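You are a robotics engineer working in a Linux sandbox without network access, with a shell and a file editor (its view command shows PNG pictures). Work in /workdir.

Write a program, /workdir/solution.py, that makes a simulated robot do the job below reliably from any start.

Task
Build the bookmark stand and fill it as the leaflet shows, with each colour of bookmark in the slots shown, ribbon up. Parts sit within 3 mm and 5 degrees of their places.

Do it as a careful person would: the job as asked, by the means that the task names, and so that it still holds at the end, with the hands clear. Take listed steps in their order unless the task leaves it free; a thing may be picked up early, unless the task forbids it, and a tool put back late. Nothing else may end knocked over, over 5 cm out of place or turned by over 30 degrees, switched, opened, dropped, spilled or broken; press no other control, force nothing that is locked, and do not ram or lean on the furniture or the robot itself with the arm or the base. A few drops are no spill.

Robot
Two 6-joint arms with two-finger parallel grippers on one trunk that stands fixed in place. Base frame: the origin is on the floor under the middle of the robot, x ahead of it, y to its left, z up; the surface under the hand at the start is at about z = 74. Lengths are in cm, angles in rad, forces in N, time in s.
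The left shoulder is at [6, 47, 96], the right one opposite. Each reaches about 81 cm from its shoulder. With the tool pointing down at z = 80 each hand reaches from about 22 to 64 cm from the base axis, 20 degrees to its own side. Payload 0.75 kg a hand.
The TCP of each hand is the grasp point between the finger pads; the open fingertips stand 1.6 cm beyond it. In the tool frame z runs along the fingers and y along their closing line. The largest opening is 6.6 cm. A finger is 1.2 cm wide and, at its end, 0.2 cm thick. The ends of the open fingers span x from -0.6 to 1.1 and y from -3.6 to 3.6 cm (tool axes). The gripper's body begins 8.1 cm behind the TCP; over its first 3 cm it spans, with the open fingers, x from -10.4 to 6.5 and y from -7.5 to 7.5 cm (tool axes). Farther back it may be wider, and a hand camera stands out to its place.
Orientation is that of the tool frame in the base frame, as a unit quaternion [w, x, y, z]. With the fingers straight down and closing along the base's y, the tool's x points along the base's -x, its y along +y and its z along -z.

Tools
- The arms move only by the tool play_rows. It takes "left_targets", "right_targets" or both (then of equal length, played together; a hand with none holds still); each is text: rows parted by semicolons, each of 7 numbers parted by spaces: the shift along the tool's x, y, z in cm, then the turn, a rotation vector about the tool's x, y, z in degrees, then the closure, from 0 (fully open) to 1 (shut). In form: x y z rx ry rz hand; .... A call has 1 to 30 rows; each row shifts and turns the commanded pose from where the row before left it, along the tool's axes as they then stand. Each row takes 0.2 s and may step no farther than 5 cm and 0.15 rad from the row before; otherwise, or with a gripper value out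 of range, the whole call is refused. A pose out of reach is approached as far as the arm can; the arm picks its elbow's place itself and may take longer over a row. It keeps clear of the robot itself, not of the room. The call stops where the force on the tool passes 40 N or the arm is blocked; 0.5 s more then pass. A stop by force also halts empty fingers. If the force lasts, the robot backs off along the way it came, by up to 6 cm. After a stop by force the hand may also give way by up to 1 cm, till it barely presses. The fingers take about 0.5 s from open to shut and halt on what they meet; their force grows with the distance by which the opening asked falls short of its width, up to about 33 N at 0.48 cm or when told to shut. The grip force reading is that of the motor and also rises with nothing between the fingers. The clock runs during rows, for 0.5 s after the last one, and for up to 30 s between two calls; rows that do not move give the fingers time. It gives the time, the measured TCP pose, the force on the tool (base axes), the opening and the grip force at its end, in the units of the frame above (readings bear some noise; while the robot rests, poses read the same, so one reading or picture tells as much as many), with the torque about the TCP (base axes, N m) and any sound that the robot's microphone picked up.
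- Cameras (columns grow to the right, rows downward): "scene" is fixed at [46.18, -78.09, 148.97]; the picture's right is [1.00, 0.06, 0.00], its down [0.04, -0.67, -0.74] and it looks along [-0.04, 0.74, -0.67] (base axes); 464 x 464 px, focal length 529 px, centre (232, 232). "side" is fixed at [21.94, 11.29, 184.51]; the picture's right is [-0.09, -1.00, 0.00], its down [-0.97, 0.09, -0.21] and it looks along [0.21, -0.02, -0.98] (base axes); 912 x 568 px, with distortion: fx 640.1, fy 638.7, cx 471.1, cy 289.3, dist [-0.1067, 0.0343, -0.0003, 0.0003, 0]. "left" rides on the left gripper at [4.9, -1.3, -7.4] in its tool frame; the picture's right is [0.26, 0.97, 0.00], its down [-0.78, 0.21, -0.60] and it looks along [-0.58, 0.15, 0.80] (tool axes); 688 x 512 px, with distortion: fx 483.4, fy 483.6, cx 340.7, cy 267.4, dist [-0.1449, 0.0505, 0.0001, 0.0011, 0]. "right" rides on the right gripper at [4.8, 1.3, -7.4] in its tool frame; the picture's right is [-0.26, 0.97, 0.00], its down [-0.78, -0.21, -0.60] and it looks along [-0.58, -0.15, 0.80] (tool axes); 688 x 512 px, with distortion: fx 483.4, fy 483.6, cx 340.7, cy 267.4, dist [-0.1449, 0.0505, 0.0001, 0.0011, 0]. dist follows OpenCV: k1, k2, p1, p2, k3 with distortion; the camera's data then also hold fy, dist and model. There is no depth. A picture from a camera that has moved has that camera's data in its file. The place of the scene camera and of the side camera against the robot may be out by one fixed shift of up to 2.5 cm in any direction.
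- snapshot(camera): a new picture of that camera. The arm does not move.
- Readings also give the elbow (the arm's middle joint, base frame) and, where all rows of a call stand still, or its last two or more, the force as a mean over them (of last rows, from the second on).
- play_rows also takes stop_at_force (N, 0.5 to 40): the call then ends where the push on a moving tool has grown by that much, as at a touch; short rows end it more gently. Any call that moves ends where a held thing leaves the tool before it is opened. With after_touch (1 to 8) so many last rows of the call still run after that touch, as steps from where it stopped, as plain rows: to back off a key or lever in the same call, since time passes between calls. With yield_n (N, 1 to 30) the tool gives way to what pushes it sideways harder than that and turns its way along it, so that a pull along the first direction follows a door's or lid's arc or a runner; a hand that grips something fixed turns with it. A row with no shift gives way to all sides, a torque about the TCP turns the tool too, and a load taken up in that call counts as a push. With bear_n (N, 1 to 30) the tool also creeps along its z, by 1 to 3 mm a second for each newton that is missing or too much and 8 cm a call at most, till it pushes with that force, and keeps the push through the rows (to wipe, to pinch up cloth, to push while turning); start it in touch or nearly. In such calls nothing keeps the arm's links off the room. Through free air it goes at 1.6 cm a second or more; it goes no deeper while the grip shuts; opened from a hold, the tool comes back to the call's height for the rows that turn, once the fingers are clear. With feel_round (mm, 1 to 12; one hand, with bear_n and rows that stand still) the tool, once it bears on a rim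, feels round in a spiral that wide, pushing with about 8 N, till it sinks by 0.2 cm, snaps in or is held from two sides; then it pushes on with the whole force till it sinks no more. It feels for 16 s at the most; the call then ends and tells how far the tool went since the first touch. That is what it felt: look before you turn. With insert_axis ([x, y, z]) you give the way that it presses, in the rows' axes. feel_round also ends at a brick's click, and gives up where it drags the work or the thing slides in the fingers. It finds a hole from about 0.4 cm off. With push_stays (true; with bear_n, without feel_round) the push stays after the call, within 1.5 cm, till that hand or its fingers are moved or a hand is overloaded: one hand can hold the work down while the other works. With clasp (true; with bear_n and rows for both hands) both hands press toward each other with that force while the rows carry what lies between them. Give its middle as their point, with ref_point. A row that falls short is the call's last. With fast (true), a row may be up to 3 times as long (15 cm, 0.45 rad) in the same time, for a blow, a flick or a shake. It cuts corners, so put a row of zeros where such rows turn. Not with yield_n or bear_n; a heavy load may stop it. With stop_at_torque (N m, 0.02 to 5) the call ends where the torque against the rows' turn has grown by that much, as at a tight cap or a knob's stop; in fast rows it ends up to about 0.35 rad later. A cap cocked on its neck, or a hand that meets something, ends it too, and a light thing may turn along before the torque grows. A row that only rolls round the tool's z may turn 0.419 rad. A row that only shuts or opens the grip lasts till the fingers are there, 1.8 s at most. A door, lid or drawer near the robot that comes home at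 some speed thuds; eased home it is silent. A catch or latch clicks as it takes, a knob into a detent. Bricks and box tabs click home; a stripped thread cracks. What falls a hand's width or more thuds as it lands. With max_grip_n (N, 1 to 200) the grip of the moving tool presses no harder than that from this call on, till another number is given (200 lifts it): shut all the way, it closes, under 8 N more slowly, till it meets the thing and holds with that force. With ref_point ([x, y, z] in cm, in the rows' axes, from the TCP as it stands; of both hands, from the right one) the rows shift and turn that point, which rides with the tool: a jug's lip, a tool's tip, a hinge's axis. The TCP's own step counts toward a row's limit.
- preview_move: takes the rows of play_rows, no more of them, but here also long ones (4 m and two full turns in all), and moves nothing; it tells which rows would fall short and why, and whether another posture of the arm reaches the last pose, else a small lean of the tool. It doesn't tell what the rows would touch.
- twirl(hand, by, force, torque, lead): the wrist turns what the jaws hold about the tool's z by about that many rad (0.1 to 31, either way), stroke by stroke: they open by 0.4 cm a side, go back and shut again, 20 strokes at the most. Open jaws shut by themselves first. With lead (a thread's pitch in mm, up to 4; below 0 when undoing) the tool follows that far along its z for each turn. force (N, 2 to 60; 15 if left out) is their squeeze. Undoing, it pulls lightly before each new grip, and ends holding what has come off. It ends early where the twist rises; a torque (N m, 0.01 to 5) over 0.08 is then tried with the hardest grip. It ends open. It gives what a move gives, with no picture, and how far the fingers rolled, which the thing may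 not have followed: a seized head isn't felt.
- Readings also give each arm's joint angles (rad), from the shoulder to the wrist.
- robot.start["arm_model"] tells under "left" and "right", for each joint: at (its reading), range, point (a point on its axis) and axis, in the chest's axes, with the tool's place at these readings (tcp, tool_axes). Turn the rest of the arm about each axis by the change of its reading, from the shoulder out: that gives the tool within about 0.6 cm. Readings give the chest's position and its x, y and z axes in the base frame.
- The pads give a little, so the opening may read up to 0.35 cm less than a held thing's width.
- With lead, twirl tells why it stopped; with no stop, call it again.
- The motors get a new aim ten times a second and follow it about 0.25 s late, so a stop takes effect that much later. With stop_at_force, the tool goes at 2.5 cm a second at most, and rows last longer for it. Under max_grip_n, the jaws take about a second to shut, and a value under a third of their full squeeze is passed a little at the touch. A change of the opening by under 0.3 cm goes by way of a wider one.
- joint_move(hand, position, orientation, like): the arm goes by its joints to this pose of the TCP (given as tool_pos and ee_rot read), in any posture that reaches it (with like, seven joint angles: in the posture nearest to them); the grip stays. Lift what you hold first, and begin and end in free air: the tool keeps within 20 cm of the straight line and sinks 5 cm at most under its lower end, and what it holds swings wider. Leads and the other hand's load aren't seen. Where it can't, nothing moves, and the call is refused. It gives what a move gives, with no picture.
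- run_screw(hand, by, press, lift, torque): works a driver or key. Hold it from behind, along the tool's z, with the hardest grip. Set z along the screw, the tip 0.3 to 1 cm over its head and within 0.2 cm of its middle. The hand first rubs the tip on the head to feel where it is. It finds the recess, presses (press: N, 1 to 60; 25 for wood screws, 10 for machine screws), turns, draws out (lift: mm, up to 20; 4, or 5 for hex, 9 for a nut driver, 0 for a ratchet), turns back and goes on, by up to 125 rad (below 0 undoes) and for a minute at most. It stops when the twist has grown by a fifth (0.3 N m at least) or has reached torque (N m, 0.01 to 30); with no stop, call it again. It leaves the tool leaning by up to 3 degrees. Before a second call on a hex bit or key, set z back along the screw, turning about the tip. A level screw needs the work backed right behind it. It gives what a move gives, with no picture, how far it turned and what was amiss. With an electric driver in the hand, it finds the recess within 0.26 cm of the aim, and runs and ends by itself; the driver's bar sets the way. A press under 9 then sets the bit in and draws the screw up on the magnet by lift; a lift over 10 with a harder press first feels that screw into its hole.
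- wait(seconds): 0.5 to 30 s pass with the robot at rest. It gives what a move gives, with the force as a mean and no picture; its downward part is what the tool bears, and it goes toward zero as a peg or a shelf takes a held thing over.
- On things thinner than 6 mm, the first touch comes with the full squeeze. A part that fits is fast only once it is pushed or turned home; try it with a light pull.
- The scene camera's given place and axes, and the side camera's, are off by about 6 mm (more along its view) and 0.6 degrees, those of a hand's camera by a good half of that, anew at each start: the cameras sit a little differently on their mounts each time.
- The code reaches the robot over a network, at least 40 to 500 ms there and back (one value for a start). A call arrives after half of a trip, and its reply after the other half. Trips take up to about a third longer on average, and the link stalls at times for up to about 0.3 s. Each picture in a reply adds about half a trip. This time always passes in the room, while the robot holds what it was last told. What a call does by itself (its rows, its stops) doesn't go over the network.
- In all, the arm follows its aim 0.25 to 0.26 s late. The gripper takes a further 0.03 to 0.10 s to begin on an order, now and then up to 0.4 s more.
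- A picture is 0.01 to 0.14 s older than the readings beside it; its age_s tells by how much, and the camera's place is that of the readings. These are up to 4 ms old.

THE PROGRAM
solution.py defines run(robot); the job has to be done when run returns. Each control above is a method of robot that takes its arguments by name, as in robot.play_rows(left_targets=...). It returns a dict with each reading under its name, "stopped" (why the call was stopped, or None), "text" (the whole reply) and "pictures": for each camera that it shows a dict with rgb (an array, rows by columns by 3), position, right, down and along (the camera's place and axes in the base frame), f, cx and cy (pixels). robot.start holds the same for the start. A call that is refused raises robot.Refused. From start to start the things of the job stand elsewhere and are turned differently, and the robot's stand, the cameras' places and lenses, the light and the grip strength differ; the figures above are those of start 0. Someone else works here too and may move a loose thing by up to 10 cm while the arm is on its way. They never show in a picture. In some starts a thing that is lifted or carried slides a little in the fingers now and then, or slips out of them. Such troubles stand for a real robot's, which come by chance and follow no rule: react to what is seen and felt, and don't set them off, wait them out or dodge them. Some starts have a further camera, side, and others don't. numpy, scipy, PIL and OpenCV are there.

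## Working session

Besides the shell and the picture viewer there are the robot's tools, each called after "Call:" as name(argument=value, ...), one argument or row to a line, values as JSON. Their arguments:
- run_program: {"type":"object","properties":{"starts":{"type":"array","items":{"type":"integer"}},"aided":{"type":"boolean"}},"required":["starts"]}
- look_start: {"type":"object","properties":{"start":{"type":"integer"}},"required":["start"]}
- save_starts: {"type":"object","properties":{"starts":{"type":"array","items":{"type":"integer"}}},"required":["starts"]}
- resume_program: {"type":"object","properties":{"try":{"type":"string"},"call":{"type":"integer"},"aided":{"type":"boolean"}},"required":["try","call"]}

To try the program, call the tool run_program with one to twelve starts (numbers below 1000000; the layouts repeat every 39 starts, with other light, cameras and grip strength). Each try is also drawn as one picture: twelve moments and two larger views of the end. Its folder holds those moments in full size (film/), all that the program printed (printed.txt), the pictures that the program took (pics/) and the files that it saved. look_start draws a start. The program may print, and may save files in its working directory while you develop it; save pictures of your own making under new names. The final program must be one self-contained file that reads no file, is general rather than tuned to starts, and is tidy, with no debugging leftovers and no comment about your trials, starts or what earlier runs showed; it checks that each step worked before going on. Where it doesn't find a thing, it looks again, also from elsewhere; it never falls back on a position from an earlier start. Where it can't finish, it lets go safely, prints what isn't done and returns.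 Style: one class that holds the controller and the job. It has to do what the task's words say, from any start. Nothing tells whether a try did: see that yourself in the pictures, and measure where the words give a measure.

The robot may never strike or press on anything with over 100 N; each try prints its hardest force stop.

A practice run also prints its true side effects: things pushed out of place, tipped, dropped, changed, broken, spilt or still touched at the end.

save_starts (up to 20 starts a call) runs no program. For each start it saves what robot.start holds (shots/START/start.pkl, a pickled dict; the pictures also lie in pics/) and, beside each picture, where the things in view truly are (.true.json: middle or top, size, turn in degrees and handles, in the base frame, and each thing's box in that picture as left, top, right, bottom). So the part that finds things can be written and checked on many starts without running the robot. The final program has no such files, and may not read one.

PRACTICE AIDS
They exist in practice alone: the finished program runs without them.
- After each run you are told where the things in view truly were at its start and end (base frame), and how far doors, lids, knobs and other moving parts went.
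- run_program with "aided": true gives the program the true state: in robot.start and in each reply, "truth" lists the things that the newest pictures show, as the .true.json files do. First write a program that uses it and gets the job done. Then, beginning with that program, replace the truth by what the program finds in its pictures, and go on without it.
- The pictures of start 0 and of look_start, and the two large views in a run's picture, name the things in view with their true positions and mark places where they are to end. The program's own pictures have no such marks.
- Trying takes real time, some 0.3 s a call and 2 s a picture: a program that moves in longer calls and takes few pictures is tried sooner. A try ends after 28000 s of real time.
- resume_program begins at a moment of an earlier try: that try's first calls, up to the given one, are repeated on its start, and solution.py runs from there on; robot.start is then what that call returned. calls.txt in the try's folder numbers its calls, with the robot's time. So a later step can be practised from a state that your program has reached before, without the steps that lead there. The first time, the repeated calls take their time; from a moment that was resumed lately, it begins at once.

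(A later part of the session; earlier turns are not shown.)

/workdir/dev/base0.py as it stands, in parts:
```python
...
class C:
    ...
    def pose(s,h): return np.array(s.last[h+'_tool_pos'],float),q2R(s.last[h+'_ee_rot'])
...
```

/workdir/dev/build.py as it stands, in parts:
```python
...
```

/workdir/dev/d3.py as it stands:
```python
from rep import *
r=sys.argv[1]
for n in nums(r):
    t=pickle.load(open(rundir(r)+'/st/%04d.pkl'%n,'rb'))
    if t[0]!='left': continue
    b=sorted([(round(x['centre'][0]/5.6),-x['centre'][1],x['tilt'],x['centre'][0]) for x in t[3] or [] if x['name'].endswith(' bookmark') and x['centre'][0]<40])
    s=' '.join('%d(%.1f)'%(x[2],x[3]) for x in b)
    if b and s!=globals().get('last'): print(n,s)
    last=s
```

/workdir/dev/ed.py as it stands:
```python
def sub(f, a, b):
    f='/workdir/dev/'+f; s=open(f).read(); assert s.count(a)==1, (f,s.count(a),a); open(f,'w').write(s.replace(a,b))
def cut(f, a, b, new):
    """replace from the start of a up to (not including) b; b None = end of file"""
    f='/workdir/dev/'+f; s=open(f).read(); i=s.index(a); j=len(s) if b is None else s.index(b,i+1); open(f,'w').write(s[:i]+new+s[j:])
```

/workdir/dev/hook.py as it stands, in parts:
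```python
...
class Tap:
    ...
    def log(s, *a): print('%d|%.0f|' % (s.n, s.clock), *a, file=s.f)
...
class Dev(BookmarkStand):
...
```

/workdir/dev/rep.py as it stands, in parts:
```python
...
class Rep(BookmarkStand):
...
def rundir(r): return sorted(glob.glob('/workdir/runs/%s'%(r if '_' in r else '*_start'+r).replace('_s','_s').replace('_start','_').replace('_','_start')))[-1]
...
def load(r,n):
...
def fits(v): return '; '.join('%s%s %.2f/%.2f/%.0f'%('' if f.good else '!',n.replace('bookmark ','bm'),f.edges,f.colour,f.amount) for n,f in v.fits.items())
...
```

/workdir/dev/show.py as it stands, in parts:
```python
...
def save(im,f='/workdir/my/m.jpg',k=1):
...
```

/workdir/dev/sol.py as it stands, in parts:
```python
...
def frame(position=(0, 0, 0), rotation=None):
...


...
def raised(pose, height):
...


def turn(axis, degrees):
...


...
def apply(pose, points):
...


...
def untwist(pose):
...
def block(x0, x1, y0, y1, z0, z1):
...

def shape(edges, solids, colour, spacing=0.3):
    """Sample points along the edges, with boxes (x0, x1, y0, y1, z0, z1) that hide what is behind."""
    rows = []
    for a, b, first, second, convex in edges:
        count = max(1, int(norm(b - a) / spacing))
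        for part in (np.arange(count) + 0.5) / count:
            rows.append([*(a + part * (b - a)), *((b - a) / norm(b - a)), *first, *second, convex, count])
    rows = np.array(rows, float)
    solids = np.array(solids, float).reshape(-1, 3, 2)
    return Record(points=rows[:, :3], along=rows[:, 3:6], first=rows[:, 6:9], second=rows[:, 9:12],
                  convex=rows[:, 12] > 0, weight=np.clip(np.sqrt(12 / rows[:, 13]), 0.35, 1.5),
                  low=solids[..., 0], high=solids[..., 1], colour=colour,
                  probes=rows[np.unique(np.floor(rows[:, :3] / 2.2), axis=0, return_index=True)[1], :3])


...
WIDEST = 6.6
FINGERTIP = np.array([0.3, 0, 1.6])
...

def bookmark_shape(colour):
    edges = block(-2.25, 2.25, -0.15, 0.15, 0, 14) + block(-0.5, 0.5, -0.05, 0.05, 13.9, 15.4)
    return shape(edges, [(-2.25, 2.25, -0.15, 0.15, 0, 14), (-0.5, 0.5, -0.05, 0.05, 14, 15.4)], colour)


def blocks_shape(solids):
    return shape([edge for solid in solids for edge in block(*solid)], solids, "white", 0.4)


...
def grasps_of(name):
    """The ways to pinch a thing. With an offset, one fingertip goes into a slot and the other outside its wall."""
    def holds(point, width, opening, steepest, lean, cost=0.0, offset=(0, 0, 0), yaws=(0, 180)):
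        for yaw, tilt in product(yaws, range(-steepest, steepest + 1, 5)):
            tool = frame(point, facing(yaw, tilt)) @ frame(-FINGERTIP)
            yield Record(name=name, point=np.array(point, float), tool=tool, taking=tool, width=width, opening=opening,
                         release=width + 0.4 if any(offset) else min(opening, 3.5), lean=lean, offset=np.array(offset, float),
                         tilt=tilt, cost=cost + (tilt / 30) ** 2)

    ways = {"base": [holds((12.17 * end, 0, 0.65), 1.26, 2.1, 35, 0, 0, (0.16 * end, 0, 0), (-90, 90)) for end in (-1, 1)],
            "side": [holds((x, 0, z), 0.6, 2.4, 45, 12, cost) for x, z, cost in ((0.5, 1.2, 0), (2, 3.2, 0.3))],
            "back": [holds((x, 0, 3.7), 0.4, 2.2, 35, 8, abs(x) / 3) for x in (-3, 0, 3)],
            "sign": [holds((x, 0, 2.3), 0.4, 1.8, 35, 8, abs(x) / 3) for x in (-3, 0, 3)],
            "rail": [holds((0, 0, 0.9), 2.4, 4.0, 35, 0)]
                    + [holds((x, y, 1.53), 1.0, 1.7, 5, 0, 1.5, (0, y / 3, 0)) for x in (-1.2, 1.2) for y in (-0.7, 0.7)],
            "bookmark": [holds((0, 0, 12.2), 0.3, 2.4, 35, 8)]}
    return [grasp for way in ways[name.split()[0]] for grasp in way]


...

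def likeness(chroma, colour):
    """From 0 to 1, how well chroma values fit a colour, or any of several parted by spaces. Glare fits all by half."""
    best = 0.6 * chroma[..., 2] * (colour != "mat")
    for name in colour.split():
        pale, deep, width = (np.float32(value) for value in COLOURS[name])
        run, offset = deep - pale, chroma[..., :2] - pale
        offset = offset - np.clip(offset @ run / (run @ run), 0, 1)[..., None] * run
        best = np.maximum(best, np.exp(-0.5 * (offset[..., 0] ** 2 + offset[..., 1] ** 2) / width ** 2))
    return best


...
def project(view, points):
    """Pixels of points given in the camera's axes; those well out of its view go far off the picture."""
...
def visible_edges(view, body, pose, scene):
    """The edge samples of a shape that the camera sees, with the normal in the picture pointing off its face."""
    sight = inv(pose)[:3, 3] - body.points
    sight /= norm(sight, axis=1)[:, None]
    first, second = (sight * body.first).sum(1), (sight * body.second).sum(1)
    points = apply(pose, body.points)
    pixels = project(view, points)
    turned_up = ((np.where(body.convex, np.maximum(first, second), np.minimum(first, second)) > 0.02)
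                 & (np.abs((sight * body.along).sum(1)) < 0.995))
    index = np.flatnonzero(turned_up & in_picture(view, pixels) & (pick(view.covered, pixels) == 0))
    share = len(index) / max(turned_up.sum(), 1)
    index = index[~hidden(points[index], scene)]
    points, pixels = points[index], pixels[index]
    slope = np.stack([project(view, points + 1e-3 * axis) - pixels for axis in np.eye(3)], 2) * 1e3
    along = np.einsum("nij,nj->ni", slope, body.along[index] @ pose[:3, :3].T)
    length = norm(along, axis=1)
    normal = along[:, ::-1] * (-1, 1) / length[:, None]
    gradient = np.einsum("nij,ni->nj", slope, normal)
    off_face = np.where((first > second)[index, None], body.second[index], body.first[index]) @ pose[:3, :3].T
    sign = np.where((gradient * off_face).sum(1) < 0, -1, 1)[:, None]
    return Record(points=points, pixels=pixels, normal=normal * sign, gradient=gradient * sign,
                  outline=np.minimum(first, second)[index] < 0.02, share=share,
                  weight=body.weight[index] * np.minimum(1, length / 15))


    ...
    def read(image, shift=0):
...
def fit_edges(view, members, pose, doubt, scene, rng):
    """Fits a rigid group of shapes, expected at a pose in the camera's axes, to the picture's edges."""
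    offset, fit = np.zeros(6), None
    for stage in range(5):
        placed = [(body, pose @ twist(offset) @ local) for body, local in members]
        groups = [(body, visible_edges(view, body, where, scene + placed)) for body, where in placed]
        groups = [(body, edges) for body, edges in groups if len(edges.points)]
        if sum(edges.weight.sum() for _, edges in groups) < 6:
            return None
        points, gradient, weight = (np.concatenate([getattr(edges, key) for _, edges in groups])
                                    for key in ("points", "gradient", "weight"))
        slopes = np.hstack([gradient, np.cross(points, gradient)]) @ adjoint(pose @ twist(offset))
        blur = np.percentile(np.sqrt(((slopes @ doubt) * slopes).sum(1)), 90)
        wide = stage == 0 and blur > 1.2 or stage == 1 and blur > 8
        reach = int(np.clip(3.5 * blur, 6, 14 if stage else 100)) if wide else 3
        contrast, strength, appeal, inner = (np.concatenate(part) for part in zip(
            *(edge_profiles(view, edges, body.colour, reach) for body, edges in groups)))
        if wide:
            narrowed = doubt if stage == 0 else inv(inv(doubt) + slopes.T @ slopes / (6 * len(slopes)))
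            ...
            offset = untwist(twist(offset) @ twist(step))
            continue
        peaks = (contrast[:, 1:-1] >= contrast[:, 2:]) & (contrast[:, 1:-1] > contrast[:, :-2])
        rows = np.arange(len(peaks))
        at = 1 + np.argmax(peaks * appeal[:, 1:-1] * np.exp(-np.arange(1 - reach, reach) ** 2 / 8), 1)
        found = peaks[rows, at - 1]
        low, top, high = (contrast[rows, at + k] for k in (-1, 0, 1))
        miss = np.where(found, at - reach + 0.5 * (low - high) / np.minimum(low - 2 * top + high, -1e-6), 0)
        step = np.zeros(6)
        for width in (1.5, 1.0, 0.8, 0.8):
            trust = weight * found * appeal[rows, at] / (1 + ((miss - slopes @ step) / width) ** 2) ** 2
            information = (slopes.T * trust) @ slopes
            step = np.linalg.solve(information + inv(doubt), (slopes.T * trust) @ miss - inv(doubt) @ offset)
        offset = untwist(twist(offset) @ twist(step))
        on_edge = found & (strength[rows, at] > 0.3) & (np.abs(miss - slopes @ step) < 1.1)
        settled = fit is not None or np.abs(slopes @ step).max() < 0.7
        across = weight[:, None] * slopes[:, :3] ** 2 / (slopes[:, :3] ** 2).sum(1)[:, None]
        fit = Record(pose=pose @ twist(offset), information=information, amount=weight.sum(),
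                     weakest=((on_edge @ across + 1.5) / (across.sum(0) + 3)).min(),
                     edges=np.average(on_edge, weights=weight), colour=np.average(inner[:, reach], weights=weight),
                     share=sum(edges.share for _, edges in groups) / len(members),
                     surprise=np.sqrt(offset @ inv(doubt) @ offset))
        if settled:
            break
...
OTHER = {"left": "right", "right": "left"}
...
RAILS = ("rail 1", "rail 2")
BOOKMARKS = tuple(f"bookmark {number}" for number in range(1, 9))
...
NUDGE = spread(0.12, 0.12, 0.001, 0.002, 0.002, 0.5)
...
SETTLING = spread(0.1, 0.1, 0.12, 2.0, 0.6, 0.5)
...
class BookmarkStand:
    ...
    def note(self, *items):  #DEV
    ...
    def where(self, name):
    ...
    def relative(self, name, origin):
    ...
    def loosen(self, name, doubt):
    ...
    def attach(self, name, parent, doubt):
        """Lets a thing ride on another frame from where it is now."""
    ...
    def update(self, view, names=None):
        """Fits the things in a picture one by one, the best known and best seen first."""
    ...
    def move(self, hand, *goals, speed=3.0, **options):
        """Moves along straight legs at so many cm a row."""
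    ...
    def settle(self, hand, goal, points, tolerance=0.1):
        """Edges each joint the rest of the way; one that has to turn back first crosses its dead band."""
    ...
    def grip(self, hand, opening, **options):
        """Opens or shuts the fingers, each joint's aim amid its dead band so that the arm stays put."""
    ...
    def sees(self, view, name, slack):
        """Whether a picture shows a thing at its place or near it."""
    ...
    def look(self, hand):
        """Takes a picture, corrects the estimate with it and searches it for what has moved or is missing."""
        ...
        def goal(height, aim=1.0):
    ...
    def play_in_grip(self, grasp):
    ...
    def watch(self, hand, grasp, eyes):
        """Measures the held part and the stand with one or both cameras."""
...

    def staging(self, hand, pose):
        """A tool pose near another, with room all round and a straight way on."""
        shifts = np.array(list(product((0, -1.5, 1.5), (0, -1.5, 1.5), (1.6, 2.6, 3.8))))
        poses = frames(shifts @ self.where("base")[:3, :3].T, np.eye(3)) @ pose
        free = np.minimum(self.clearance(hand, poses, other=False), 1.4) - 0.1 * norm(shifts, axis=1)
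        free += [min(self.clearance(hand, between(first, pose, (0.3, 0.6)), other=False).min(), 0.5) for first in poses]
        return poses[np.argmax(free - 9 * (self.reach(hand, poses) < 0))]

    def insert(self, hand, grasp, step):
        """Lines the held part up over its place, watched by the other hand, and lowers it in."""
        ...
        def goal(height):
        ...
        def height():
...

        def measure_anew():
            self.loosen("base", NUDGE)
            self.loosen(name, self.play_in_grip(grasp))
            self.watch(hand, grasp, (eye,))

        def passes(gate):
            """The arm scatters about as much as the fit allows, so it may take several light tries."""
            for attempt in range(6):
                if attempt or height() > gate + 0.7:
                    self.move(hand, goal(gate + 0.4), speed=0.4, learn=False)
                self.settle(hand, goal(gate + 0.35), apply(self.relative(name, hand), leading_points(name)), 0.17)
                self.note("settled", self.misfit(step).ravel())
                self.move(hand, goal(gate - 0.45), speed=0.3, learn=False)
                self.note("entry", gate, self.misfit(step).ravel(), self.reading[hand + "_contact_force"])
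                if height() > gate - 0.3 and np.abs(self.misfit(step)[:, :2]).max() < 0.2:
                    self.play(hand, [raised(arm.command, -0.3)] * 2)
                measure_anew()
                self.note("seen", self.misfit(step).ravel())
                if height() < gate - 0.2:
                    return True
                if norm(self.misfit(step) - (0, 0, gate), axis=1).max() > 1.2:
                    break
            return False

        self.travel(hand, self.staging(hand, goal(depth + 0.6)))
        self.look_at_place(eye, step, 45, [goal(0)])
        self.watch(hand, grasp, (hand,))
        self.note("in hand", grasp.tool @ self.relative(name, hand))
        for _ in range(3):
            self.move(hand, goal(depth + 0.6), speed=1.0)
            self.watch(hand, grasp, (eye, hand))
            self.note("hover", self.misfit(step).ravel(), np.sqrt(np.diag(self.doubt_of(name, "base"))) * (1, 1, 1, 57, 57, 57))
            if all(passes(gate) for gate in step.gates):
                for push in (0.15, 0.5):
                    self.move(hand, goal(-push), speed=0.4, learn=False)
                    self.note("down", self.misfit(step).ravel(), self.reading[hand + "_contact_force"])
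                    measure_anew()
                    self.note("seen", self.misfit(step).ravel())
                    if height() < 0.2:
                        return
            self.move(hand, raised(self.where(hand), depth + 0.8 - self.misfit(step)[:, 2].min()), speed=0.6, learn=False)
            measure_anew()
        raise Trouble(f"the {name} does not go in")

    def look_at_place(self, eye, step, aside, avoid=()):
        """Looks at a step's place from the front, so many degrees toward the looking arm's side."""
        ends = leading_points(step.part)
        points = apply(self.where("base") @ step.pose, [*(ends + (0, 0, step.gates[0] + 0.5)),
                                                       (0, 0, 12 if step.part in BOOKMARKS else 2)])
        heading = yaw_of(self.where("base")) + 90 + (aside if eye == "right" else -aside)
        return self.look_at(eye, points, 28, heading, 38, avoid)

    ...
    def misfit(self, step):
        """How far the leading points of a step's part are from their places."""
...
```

```bash
cd /workdir/dev
cat > d4.py <<'E'
import glob,re,sys,numpy as np
np.set_printoptions(precision=2,suppress=True,linewidth=200)
def arr(l): return np.array(re.search(r'\[([^\]]*)\]',l).group(1).split(),float)
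R={}
for f in sorted(sum((glob.glob('/workdir/runs/%s_*/log.txt'%r) for r in sys.argv[1:]),[])):
    st=None
    for l in open(f):
        m=re.search(r'\| grasp (\w+).*\] (-?\d+) (\S+)',l)
        if m: kind=m.group(1)
        if '| settled' in l: st=arr(l)
        elif '| entry' in l: g=float(l.split()[2]);en=arr(l)
        elif '| seen' in l and st is not None:
            se=arr(l);R.setdefault((kind,g),[]).append([*(st[:2]+st[3:5])/2,*(en[:2]+en[3:5])/2,*(se[:2]+se[3:5])/2,max(se[2],se[5])<g-.2]);st=None
for k,v in R.items():
    v=np.array(v);ok=v[:,-1]>0
    print(k,'%d/%d'%(ok.sum(),len(v)),'ok mean',v[ok,:6].mean(0),'sd',v[ok,:6].std(0),'| fail rms',np.sqrt((v[~ok,:6]**2).mean(0)) if (~ok).any() else '')
E
python3 d4.py 015 017
cat > d5.py <<'E'
from rep import *
import sol
Rep.loud=False
r='017_2';L=[int(l.split('|')[0]) for l in open(rundir(r)+'/log.txt') if 'X lifted' in l or 'X held' in l]
for hw,ht,top in ((2.25,.15,14),(2.23,.13,14),(2.22,.12,14),(2.22,.12,13.95),(2.25,.08,14)):
    out=[]
    for n in L:
        s,h,p=load(r,n);step=[x for x in s.steps if x.part][-1];name=step.part
        s.nodes[name].shape=shape(block(-hw,hw,-ht,ht,0,top)+block(-.5,.5,-.05,.05,13.9,15.4),[(-hw,hw,-ht,ht,0,top),(-.5,.5,-.05,.05,14,15.4)],s.nodes[name].shape.colour)
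        s.loosen(name,9*SETTLING);v=s.look(h);v=s.update(v,[name]);f=v.fits[name]
        rail=s.steps[4 if 'front' in step.label else 3].part
        e=s.relative(name,'base')[:3,3]-step.pose[:3,3];e[1]-=s.relative(rail,'base')[1,3]-step.pose[1,3]
        out.append([*e,f.edges])
    out=np.array(out);print(hw,ht,top,'held',out[::2].mean(0),out[::2].std(0),'free',out[1::2].mean(0),out[1::2].std(0))
print(L)
E
OMP_NUM_THREADS=1 python3 d5.py
```

```text
('side', 1.0) 8/8 ok mean [-0.02 -0.03 -0.    0.01  0.03  0.03] sd [0.05 0.03 0.06 0.04 0.02 0.05] | fail rms 
('back', 2.4) 4/4 ok mean [ 0.01 -0.   -0.06  0.04 -0.06  0.06] sd [0.01 0.03 0.07 0.08 0.09 0.06] | fail rms 
('back', 1.0) 4/5 ok mean [ 0.03 -0.01 -0.07  0.   -0.08  0.02] sd [0.03 0.08 0.11 0.06 0.08 0.06] | fail rms [0.1  0.03 0.06 0.19 0.07 0.15]
('rail', 1.6) 7/7 ok mean [-0.03 -0.03  0.    0.02 -0.01  0.01] sd [0.04 0.05 0.08 0.06 0.09 0.05] | fail rms 
('rail', 0.8) 6/14 ok mean [ 0.01  0.04  0.    0.03 -0.03  0.02] sd [0.07 0.04 0.1  0.07 0.08 0.07] | fail rms [0.06 0.04 0.09 0.09 0.1  0.09]
('sign', 2.2) 3/3 ok mean [-0.01  0.   -0.03  0.02  0.01  0.04] sd [0.07 0.02 0.05 0.03 0.02 0.05] | fail rms 
('sign', 1.0) 3/3 ok mean [-0.01 -0.06 -0.02 -0.03 -0.01 -0.05] sd [0.07 0.01 0.1  0.02 0.06 0.01] | fail rms 
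('bookmark', 1.5) 22/47 ok mean [-0.01 -0.01  0.01  0.01  0.03  0.  ] sd [0.08 0.06 0.07 0.1  0.08 0.16] | fail rms [0.06 0.08 0.22 0.18 0.24 0.23]
2.25 0.15 14 held [-0.02  0.12 -0.02  0.83] [0.08 0.11 0.14 0.09] free [ 0.2   0.3  -0.19  0.8 ] [0.13 0.12 0.07 0.04]
2.23 0.13 14 held [-0.13 -0.01  0.06  0.83] [0.07 0.1  0.13 0.08] free [ 0.04  0.09 -0.12  0.79] [0.12 0.14 0.06 0.06]
2.22 0.12 14 held [-0.16 -0.06  0.11  0.83] [0.08 0.11 0.13 0.07] free [ 0.01  0.05 -0.09  0.78] [0.09 0.11 0.05 0.05]
2.22 0.12 13.95 held [-0.16 -0.06  0.15  0.83] [0.09 0.11 0.14 0.06] free [-0.01  0.04 -0.03  0.77] [0.06 0.07 0.07 0.06]
2.25 0.08 14 held [-0.08  0.01  0.09  0.68] [0.1  0.1  0.15 0.06] free [ 0.1   0.13 -0.09  0.71] [0.1  0.12 0.09 0.07]
[27, 46, 68, 88, 123, 143, 168, 187, 216, 235, 266, 287, 310, 325, 375, 396]
```

```bash
cd /workdir/dev; grep -h -B1 "| hover" /workdir/runs/017_start2/log.txt | grep SEE | cut -c1-260 | sed 's/([^)]*)//g'; N=$(grep -h -B1 "| hover" /workdir/runs/017_start2/log.txt | grep SEE | cut -d'|' -f1 | sed -n '2p;7p' | tr '\n' ' '); set -- $N; K=0.9 python3 rep.py 017_2:$1 $(($1-1)) $2 $(($2-1))
```

```text
14|380| SEE r side 2 0.73/0.69/0.53/141/0.3; rail 1 0.88/0.83/0.94/70/0.4; back board 0.98/0.76/0.93/33/1.1; sign 0.89/0.57/0.92/19/1.1; rail 2 0.97/0.66/0.84/12/0.7(0.2 0
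62|457| SEE r base 1.00/0.50/0.34/11/0.5; rack 0.59/0.56/0.79/95/0.3; rail 1 0.97/0.67/0.95/82/0.9; bm5 0.55/0.45/0.95/53/0.7; bm7 0.52/0.47/0.98/50/0.4(0.3 0.1 -0.0 y-0 
162|621| SEE r side 1 0.70/0.63/0.60/121/1.3; rail 1 0.95/0.75/0.84/62/0.2; bm6 0.76/0.54/0.67/52/0.9; sign 0.84/0.60/0.76/34/0.5; rail 2 0.94/0.57/0.82/27/0.4(0.2 0.1 0.
206|696| SEE r base 0.87/0.53/0.39/16/0.5; side 2 0.70/0.58/0.58/94/1.0; rack 0.71/0.58/0.84/62/0.3; rail 2 0.84/0.65/0.97/58/0.6; side 1 0.70/0.61/0.51/49/0.3(0.1 0.1 0.
257|782| SEE r base 1.00/0.50/0.93/12/0.3; bm5 0.64/0.60/0.90/66/0.6; bm7 0.60/0.47/0.91/41/1.7; rail 2 0.85/0.39/0.80/35/0.3; rail 1 0.79/0.40/0.88/33/1.4(0.2 0.1 0.0 y-1
305|861| SEE r base 1.00/0.50/0.64/12/0.8; !bm8 0.39/0.37/0.85/89/1.0; rail 2 0.80/0.64/0.80/55/0.5; rail 1 0.82/0.26/0.72/36/1.4; bm6 0.91/0.50/0.79/30/0.4(0.2 0.1 0.0 y-0 
342|926| SEE r base 0.85/0.54/0.64/10/0.6; side 1 0.62/0.57/0.49/90/1.5; !bm6 0.46/0.40/0.82/92/1.2; rail 2 0.95/0.75/0.89/57/0.3; bm4 0.49/0.31/0.82/55/0.8(0.2 -0.1 0.6 y-
368|958| SEE r base 0.85/0.53/0.72/10/0.5; !bm6 0.45/0.44/0.82/90/2.2; side 1 0.65/0.54/0.51/83/1.6; rail 2 0.92/0.72/0.89/59/0.6; back board 0.92/0.36/0.70/40/0.2(0.2 0.2 
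```

View /workdir/my/m.jpg

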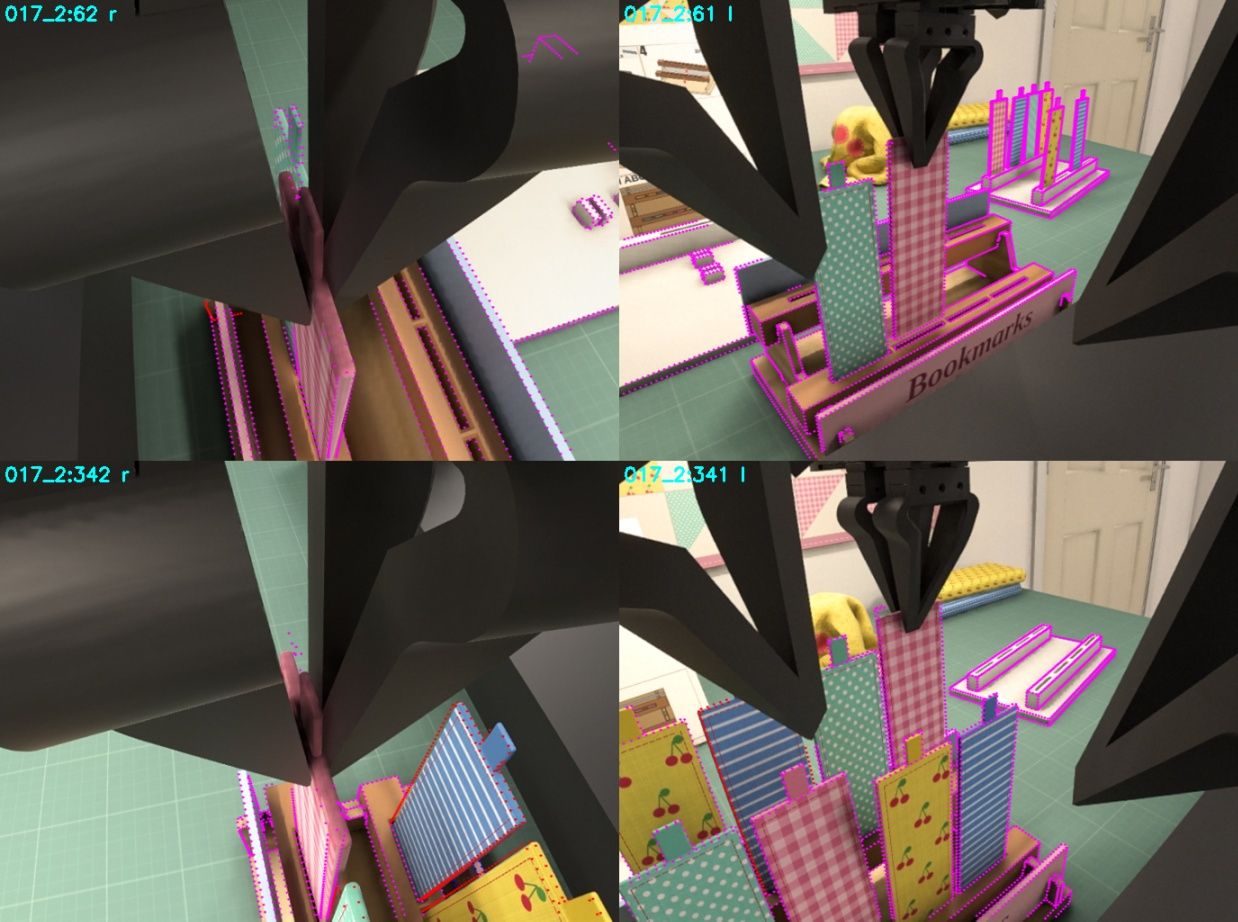

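```bash
cd /workdir/dev; cat > e2.py <<'E'
from ed import *
sub('geo.py','def shape(edges, solids, colour, spacing=0.3):','def shape(edges, solids, colour, spacing=0.3, rounding=0.0):')
sub('geo.py','high=solids[..., 1], colour=colour,','high=solids[..., 1], colour=colour, rounding=rounding,')
sub('vis.py','''    points = apply(pose, body.points)
    pixels = project(view, points)
    turned_up''','''    outline = np.minimum(first, second) < 0.02
    bulge = np.where(outline[:, None], np.abs(second)[:, None] * body.first + np.abs(first)[:, None] * body.second,
                     body.first + body.second)
    bulge /= norm(bulge, axis=1)[:, None] + 1e-9
    points = apply(pose, body.points + body.rounding * (bulge - body.first - body.second))
    pixels = project(view, points)
    turned_up''')
sub('vis.py','outline=np.minimum(first, second)[index] < 0.02,','outline=outline[index],')
sub('vis.py','''        points, gradient, weight = (np.concatenate([getattr(edges, key) for _, edges in groups])
                                    for key in ("points", "gradient", "weight"))''','''        points, gradient, weight, outline = (np.concatenate([getattr(edges, key) for _, edges in groups])
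                                             for key in ("points", "gradient", "weight", "outline"))''')
sub('vis.py','''        step = np.zeros(6)
        for width in (1.5, 1.0, 0.8, 0.8):
            trust = weight * found * appeal[rows, at] / (1 + ((miss - slopes @ step) / width) ** 2) ** 2
            information = (slopes.T * trust) @ slopes
            step = np.linalg.solve(information + inv(doubt), (slopes.T * trust) @ miss - inv(doubt) @ offset)
''','''        step = np.zeros(6)
        for width in (1.5, 1.0, 0.8, 0.8):
            trust = weight * found * appeal[rows, at] / (1 + ((miss - slopes @ step) / width) ** 2) ** 2
            swelling = trust * outline / np.sqrt(trust @ outline + BLOOM ** -2)
            pull = slopes.T * trust - np.outer(slopes.T @ swelling, swelling)
            information = pull @ slopes
            step = np.linalg.solve(information + inv(doubt), pull @ miss - inv(doubt) @ offset)
''')
sub('vis.py','''def likeness(''','''BLOOM = 0.5  # pixels by which blur and exposure may swell or shrink an outline


def likeness(''')
sub('vis.py','}\n\n\nBLOOM','}\nBLOOM')
E
python3 e2.py; python3 build.py
cat > d5.py <<'E'
from rep import *
import sol
Rep.loud=False
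r='017_2';T=open(rundir(r)+'/log.txt').readlines();L=[int(l.split('|')[0]) for l in T if 'X lifted' in l or 'X held' in l];H=[int(l.split('|')[0]) for l in T if '| hover' in l]
for ht,rho,bloom in eval(sys.argv[1]):
    out=[];sol.BLOOM=bloom
    for n in L+H:
        s,h,p=load(r,n);step=[x for x in s.steps if x.part][-1];name=step.part
        s.nodes[name].shape=shape(block(-2.25,2.25,-ht,ht,0,14)+block(-.5,.5,-.05,.05,13.9,15.4)*int(sys.argv[2]),[(-2.2,2.2,-ht+.03,ht-.03,0.03,13.97),(-.45,.45,-.03,.03,14,15.35)],s.nodes[name].shape.colour,.3,rho)
        s.loosen(name,(9 if n in L else 1)*SETTLING);v=s.look(h);v=s.update(v,[name]);f=v.fits[name]
        rail=s.steps[4 if 'front' in step.label else 3].part
        e=s.relative(name,'base')[:3,3]-step.pose[:3,3];e[1]-=s.relative(rail,'base')[1,3]-step.pose[1,3]
        out.append([*e,f.edges])
    out=np.array(out);o=out[:len(L)];print(ht,rho,bloom,'held',o[::2].mean(0),o[::2].std(0)[:3],'free',o[1::2].mean(0),o[1::2].std(0)[:3],'own',out[len(L):,3].mean().round(2))
E
export OMP_NUM_THREADS=1; python3 d5.py "[(.15,0,.001),(.15,0,.5),(.15,.05,.5),(.15,.08,.5),(.15,.12,.5)]" 1 > o1.txt & python3 d5.py "[(.15,.08,.001),(.15,.08,.5),(.15,.12,.5),(.13,.08,.5),(.17,.1,.5)]" 0 > o2.txt; wait; cat o1.txt o2.txt; python3 - <<'E'
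import sys; sys.path.insert(0,'.')
from rep import *
s,h,p=load('017_2',62);a=p['rgb'][::-1,::-1][170:512,270:440]
s,h,p=load('017_2',88);b=p['rgb'][::-1,::-1][70:412,190:420]
save(cv2.resize(np.hstack([a,b]),None,fx=2.5,fy=2.5,interpolation=cv2.INTER_CUBIC))
E
```

```text
0.15 0 0.001 held [-0.02  0.12 -0.02  0.83] [0.08 0.11 0.14] free [ 0.18  0.28 -0.17  0.8 ] [0.12 0.12 0.08] own 0.72
0.15 0 0.5 held [-0.05  0.09 -0.01  0.83] [0.09 0.11 0.1 ] free [ 0.15  0.24 -0.15  0.79] [0.1  0.11 0.07] own 0.72
0.15 0.05 0.5 held [-0.07  0.06  0.03  0.83] [0.08 0.12 0.11] free [ 0.12  0.19 -0.14  0.78] [0.16 0.19 0.08] own 0.74
0.15 0.08 0.5 held [-0.08  0.04  0.07  0.82] [0.08 0.12 0.14] free [ 0.1   0.16 -0.15  0.78] [0.16 0.2  0.07] own 0.73
0.15 0.12 0.5 held [-0.09  0.02  0.09  0.8 ] [0.08 0.12 0.11] free [ 0.15  0.2  -0.12  0.77] [0.15 0.16 0.07] own 0.7
0.15 0.08 0.001 held [-0.13 -0.02  0.1   0.82] [0.08 0.11 0.13] free [-0.06 -0.02 -0.01  0.77] [0.08 0.11 0.05] own 0.7
0.15 0.08 0.5 held [-0.08  0.04  0.07  0.82] [0.08 0.12 0.14] free [ 0.    0.07 -0.03  0.78] [0.07 0.1  0.05] own 0.71
0.15 0.12 0.5 held [-0.09  0.02  0.09  0.8 ] [0.08 0.12 0.11] free [-0.03  0.03 -0.06  0.76] [0.07 0.1  0.11] own 0.74
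0.13 0.08 0.5 held [-0.08  0.04  0.07  0.81] [0.09 0.12 0.12] free [-0.01  0.05 -0.04  0.78] [0.06 0.09 0.06] own 0.71
0.17 0.1 0.5 held [-0.08  0.05  0.03  0.83] [0.07 0.11 0.11] free [ 0.01  0.06 -0.03  0.78] [0.06 0.1  0.06] own 0.74
```

View /workdir/my/m.jpg

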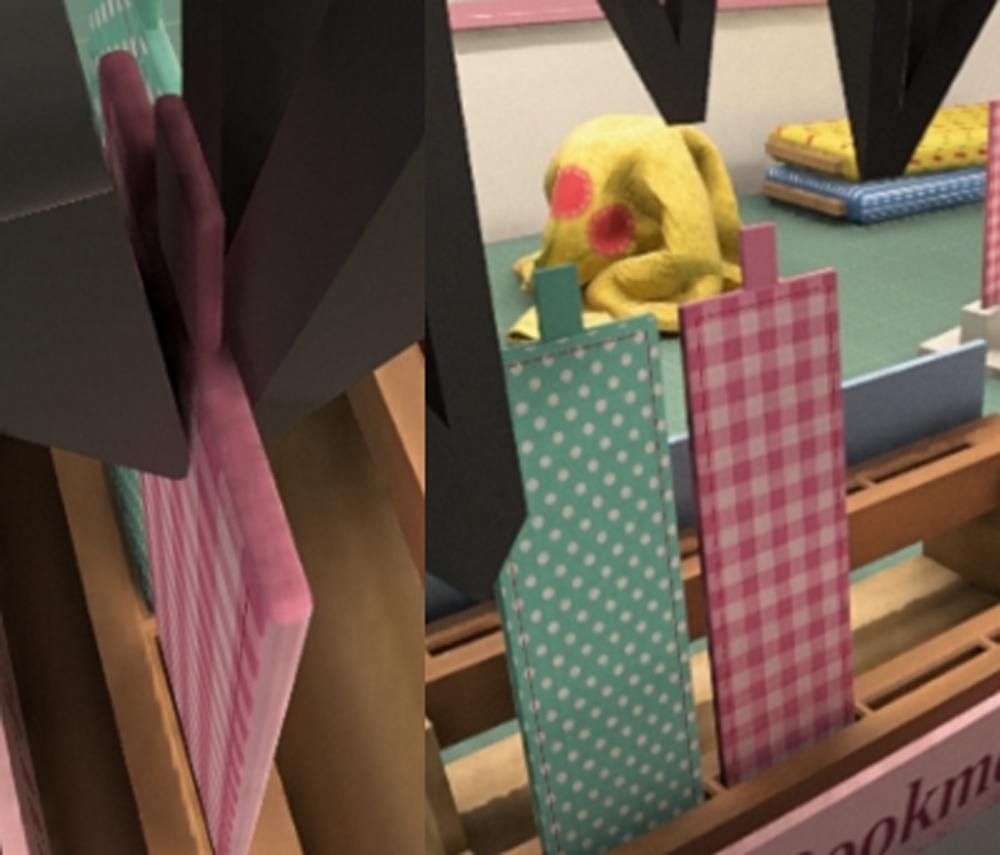

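```bash
cd /workdir/dev; sed -i 's/for ht,rho,bloom in/for rw,rt,top,ht,rho,bloom in/; s/block(-.5,.5,-.05,.05,13.9,15.4)\*int(sys.argv\[2\])/block(-rw,rw,-rt,rt,13.9,top)/; s/14,15.35)\]/14,top-.05)]/; s/print(ht,rho/print(rw,rt,top,ht,rho/' d5.py; export OMP_NUM_THREADS=1; python3 d5.py "[(.5,.08,t,.15,.08,.5) for t in (15.2,15.3,15.4,15.5)]" > o1.txt & python3 d5.py "[(w,.08,t,.15,.08,.5) for w in (.45,.55) for t in (15.3,15.4)]" > o2.txt; wait; cat o1.txt o2.txt
```

```text
0.5 0.08 15.2 0.15 0.08 0.5 held [-0.08  0.04  0.07  0.82] [0.08 0.12 0.14] free [-0.04  0.01  0.05  0.67] [0.07 0.11 0.12] own 0.7
0.5 0.08 15.3 0.15 0.08 0.5 held [-0.08  0.04  0.07  0.82] [0.08 0.12 0.14] free [-0.07 -0.04  0.    0.75] [0.09 0.14 0.06] own 0.7
0.5 0.08 15.4 0.15 0.08 0.5 held [-0.08  0.04  0.07  0.82] [0.08 0.12 0.14] free [ 0.06  0.16 -0.07  0.74] [0.09 0.12 0.1 ] own 0.73
0.5 0.08 15.5 0.15 0.08 0.5 held [-0.08  0.04  0.07  0.82] [0.08 0.12 0.14] free [ 0.04  0.11 -0.07  0.74] [0.06 0.08 0.06] own 0.7
0.45 0.08 15.3 0.15 0.08 0.5 held [-0.08  0.04  0.07  0.82] [0.08 0.12 0.14] free [-0.07  0.    0.01  0.74] [0.11 0.12 0.09] own 0.67
0.45 0.08 15.4 0.15 0.08 0.5 held [-0.08  0.04  0.07  0.82] [0.08 0.12 0.14] free [ 0.07  0.12 -0.14  0.72] [0.12 0.17 0.05] own 0.67
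0.55 0.08 15.3 0.15 0.08 0.5 held [-0.08  0.04  0.07  0.82] [0.08 0.12 0.14] free [-0.09 -0.09  0.01  0.78] [0.08 0.15 0.06] own 0.66
0.55 0.08 15.4 0.15 0.08 0.5 held [-0.08  0.04  0.07  0.82] [0.08 0.12 0.14] free [ 0.06  0.11 -0.09  0.78] [0.06 0.08 0.05] own 0.72
```

```bash
cd /workdir/dev; cat > e3.py <<'E'
from ed import *
cut('parts.py','def bookmark_shape','def blocks_shape','''def bookmark_shape(colour):
    edges = block(-2.25, 2.25, -0.15, 0.15, 0, 14) + block(-0.53, 0.53, -0.08, 0.08, 13.8, 15.35)
    return shape(edges, [(-2.21, 2.21, -0.12, 0.12, 0.03, 13.97), (-0.47, 0.47, -0.03, 0.03, 14, 15.3)], colour, 0.3, 0.08)


''')
sub('job.py','''            self.loosen(name, self.play_in_grip(grasp))
            self.watch(hand, grasp, (eye,))
''','''            self.loosen(name, self.play_in_grip(grasp))
            self.watch(hand, grasp, (eye,))
''')
cut('job.py','        def measure_anew():','        def passes(','')
cut('job.py','                for push in (0.15, 0.5):','            self.move(hand, raised(self.where(hand), depth','''                return
''')
sub('job.py','if all(passes(gate) for gate in step.gates):','if all(passes(gate) for gate in step.gates) and self.seat(hand, grasp, step):')
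s=open('job.py').read().replace('measure_anew()','self.after_contact(hand, grasp)');open('job.py','w').write(s)
sub('job.py','''                if attempt or height() > gate + 0.7:
                    self.move(hand, goal(gate + 0.4), speed=0.4, learn=False)
''','''                if attempt or height() > gate + 0.7:
                    self.move(hand, goal(gate + 0.4), speed=0.4, learn=False)
                if attempt and (name in BOOKMARKS or attempt % 2 == 0):
                    self.after_contact(hand, grasp, both=True)
''')
sub('job.py','''    def staging(''','''    def after_contact(self, hand, grasp, both=False):
        """Measures anew, since the stand may have slid and the part may have shifted in the fingers."""
        self.loosen("base", NUDGE)
        self.loosen(grasp.name, self.play_in_grip(grasp))
        self.watch(hand, grasp, (OTHER[hand], hand)[:1 + both])

    def staging(''')
sub('job.py','''    def look_at_place(''','''    def seat(self, hand, grasp, step):
        """Lowers a part that has entered the rest of the way.

        A bookmark that stands free in its slot tips over to the far wall, so its foot is set against the wall it leans to.
        """
        place = step.pose
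        if grasp.name in BOOKMARKS:
            self.look(hand)
            rails = [inv(place) @ self.relative(rail, "base") for rail in RAILS]
            slot = min((rail[1, 3] - rail[0, 3] * rail[1, 0] / rail[0, 0] for rail in rails), key=abs)
            way = -1 if slot > 0 else 1
            place = place @ frame(grasp.point + (0, slot + PROP * way, 0), turn("x", ROLL * way)) @ frame(-grasp.point)
            self.note("prop", slot, way)
        end = self.where("base") @ place @ self.relative(hand, grasp.name)
        if grasp.name in BOOKMARKS:
            self.move(hand, raised(end, 0.35), speed=0.4, learn=False)
            self.settle(hand, raised(end, 0.35), FINGERTIP[None])
        for push in (0.15, 0.5):
            self.move(hand, raised(end, -push), speed=0.4, learn=False)
            self.note("down", self.misfit(step).ravel(), self.reading[hand + "_contact_force"])
            self.after_contact(hand, grasp)
            self.note("seen", self.misfit(step).ravel())
            if self.misfit(step)[:, 2].max() < 0.2:
                return True
        return False

    def look_at_place(''')
sub('core.py','NUDGE = ','PROP, ROLL = 0.2, 1.5\nNUDGE = ')
sub('arm.py','tilt=tilt, cost=cost + (tilt / 30) ** 2)','tilt=tilt, cost=cost + ((tilt - best) / 30) ** 2)')
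sub('arm.py','yaws=(0, 180)):','yaws=(0, 180), best=0):')
sub('arm.py','0.3, 2.4, 35, 8)]}','0.3, 2.4, 35, 8, best=-10)]}')
E
python3 e3.py; cat > exp6.py <<'E'
#---
def let_go(s, hand, grasp, parent):
    name = grasp.name; step = next(x for x in s.steps if x.part == name)
    def lean(tag):
        s.loosen(name, SETTLING); s.sees(s.look('left'), name, 4 * SETTLING)
        t = min((x for x in s.robot.truth if x['name'].endswith(' bookmark')), key=lambda x: norm(apply(s.where(name), (0, 0, 7.7)) - x['centre']))
        e = untwist(inv(step.pose) @ s.relative(name, 'base'))
        s.note('X', tag, 'lean %.1f true %d foot %.2f %.2f' % (57.3 * e[3], t['tilt'], e[1], e[2]), 'tip', apply(inv(s.where('base') @ step.pose) @ s.where(hand), FINGERTIP)[1:])
    s.attach(name, parent, SETTLING); lean('held')
    s.grip(hand, 2.4); lean('open')
    s.move(hand, raised(s.where(hand), 4.4), speed=1.5); s.grip(hand, WIDEST); lean('lifted')
Dev.let_go = let_go
E
python3 build.py exp6.py; python3 - <<'E'
import sys; sys.path.insert(0,'.')
from sol import *
for t in (-10,10):
    g=[g for g in grasps_of('bookmark 1') if g.tilt==t][0]; print(t, apply(g.tool,(4.9,1.3,-7.4)))
E
```

```text
-10 [-2.96728206  1.3        21.86205139]
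10 [-6.09294926  1.3        20.26448816]
```

Call:
resume_program(
  try="015_start2",
  call=203,
  aided=true,
)

```text
start 2: the program ran to its end; ended at 882 s after 332 calls; force stops 0; side effects: bs mark3 is still touched; picture: runs/018_start2/film.png
truly, at the start (base frame, cm): bookmark stand base middle [49.0, -6.3, 74.7], turned -91.0 degrees; stepped side middle [58.9, 29.7, 80.1], turned -90.0 degrees; stepped side middle [58.9, 15.3, 80.1], turned -90.0 degrees; slotted rail middle [35.7, -7.8, 75.1], turned -78.0 degrees; slotted rail middle [45.7, 22.5, 75.9], turned -90.0 degrees; pink sign middle [50.3, 22.5, 76.8], turned -90.0 degrees; blue back board middle [54.5, 22.5, 77.6], turned -90.0 degrees; green bookmark middle [54.1, -40.7, 82.7], turned -79.0 degrees; pink bookmark middle [46.4, -48.1, 82.7], turned -79.0 degrees; yellow bookmark middle [42.7, -31.1, 82.7], turned -79.0 degrees; blue bookmark middle [52.7, -35.0, 82.7], turned -79.0 degrees; yellow bookmark middle [55.2, -46.4, 82.7], turned -79.0 degrees; blue bookmark middle [45.3, -42.4, 82.7], turned -79.0 degrees; green bookmark middle [44.2, -36.7, 82.7], turned -79.0 degrees; pink bookmark middle [51.9, -29.3, 82.7], turned -79.0 degrees; bookmark holder middle [49.0, -38.7, 75.6], turned -79.0 degrees
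truly, at the end (base frame, cm): bookmark stand base middle [28.7, 3.7, 74.7], turned -89.0 degrees; stepped side middle [28.9, -7.5, 77.7], turned 1.0 degrees; stepped side middle [28.4, 14.9, 77.7], turned 1.0 degrees; slotted rail middle [26.4, 3.7, 77.3], turned 91.0 degrees; slotted rail middle [32.0, 3.8, 80.5], turned -89.0 degrees; pink sign middle [23.2, 3.6, 77.6], turned -89.0 degrees; blue back board middle [34.1, 3.8, 81.4], turned -89.0 degrees; green bookmark middle [54.1, -40.7, 82.7], turned -79.0 degrees; pink bookmark middle [25.8, 6.3, 84.6], turned 91.0 degrees; yellow bookmark middle [27.0, 1.2, 84.6], turned 91.0 degrees; blue bookmark middle [31.8, 6.6, 89.4], turned 91.0 degrees; yellow bookmark middle [32.4, 11.6, 87.8], turned 91.0 degrees; blue bookmark middle [27.1, -3.9, 84.6], turned 91.0 degrees; green bookmark middle [26.8, 11.4, 84.6], turned 91.0 degrees; pink bookmark middle [51.9, -29.3, 82.7], turned -79.0 degrees; wood parts board middle [49.7, 22.4, 75.9], turned -90.0 degrees
the bookmark 3 does not go in; trying again
persist
    self.free_hands()
    ~~~~~~~~~~~~~~~^^
  File "solution.py", line 1602, in free_hands
    raise Trouble("held")
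<run_path>.Trouble: held
```

```bash
cd /workdir/dev; ./lg 018_2 " X \|TROUBLE\| prop" | cut -d' ' -f3- | sed 's/lean //; s/true //' | paste - - - - | cut -c1-230; python3 d4.py 018; python3 d3.py 018_2 | tail -3; tail -2 /workdir/runs/018_start2/log.txt
```

```text
.006 -1	held -1.0 1 foot -.01 -.00 tip [.18 12.29]	open -1.6 2 foot .01 -.03 tip [.15 11.92]	lifted -2.1 2 foot -.05 .04 tip [.18 16.13]
-.007 1	held 1.5 1 foot .31 -.02 tip [-.01 11.95]	open 4.5 5 foot .29 .00 tip [.13 11.88]	lifted 4.1 4 foot .22 -.06 tip [.17 16.1]
.01 -1	held -1.3 0 foot -.18 -.05 tip [.04 12.87]	open -1.5 0 foot -.18 -.05 tip [.01 12.77]	lifted -.9 0 foot -.17 .02 tip [.15 17.17]
.005 -1	held -.1 0 foot -.03 .01 tip [-.02 11.95]	open -4.0 5 foot -.00 .00 tip [-.12 11.7]	lifted -4.4 4 foot -.04 .00 tip [-.08 16.09]
.042 -1	held -.7 1 foot -.04 .01 tip [.06 12.07]	open -1.1 0 foot -.07 -.04 tip [.07 11.77]	lifted -1.1 0 foot -.14 -.02 tip [.18 16.12]
.035 -1	the bookmark 3 does not go in		
('bookmark', 1.5) 6/22 ok mean [ 0.07  0.03 -0.02  0.07  0.06  0.1 ] sd [0.11 0.06 0.1  0.09 0.09 0.05] | fail rms [0.13 0.05 0.36 0.17 0.27 0.18]
320 5(26.9) 5(25.8) 5(27.1) 5(27.2) 5(32.5) 0(32.0)
327 5(26.9) 5(25.8) 5(27.1) 5(27.2) 5(32.5) 1(32.0)
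331 5(26.8) 5(25.8) 5(27.0) 5(27.1) 5(32.4) 1(31.8)

332|881| END real 553 cpu 58
```

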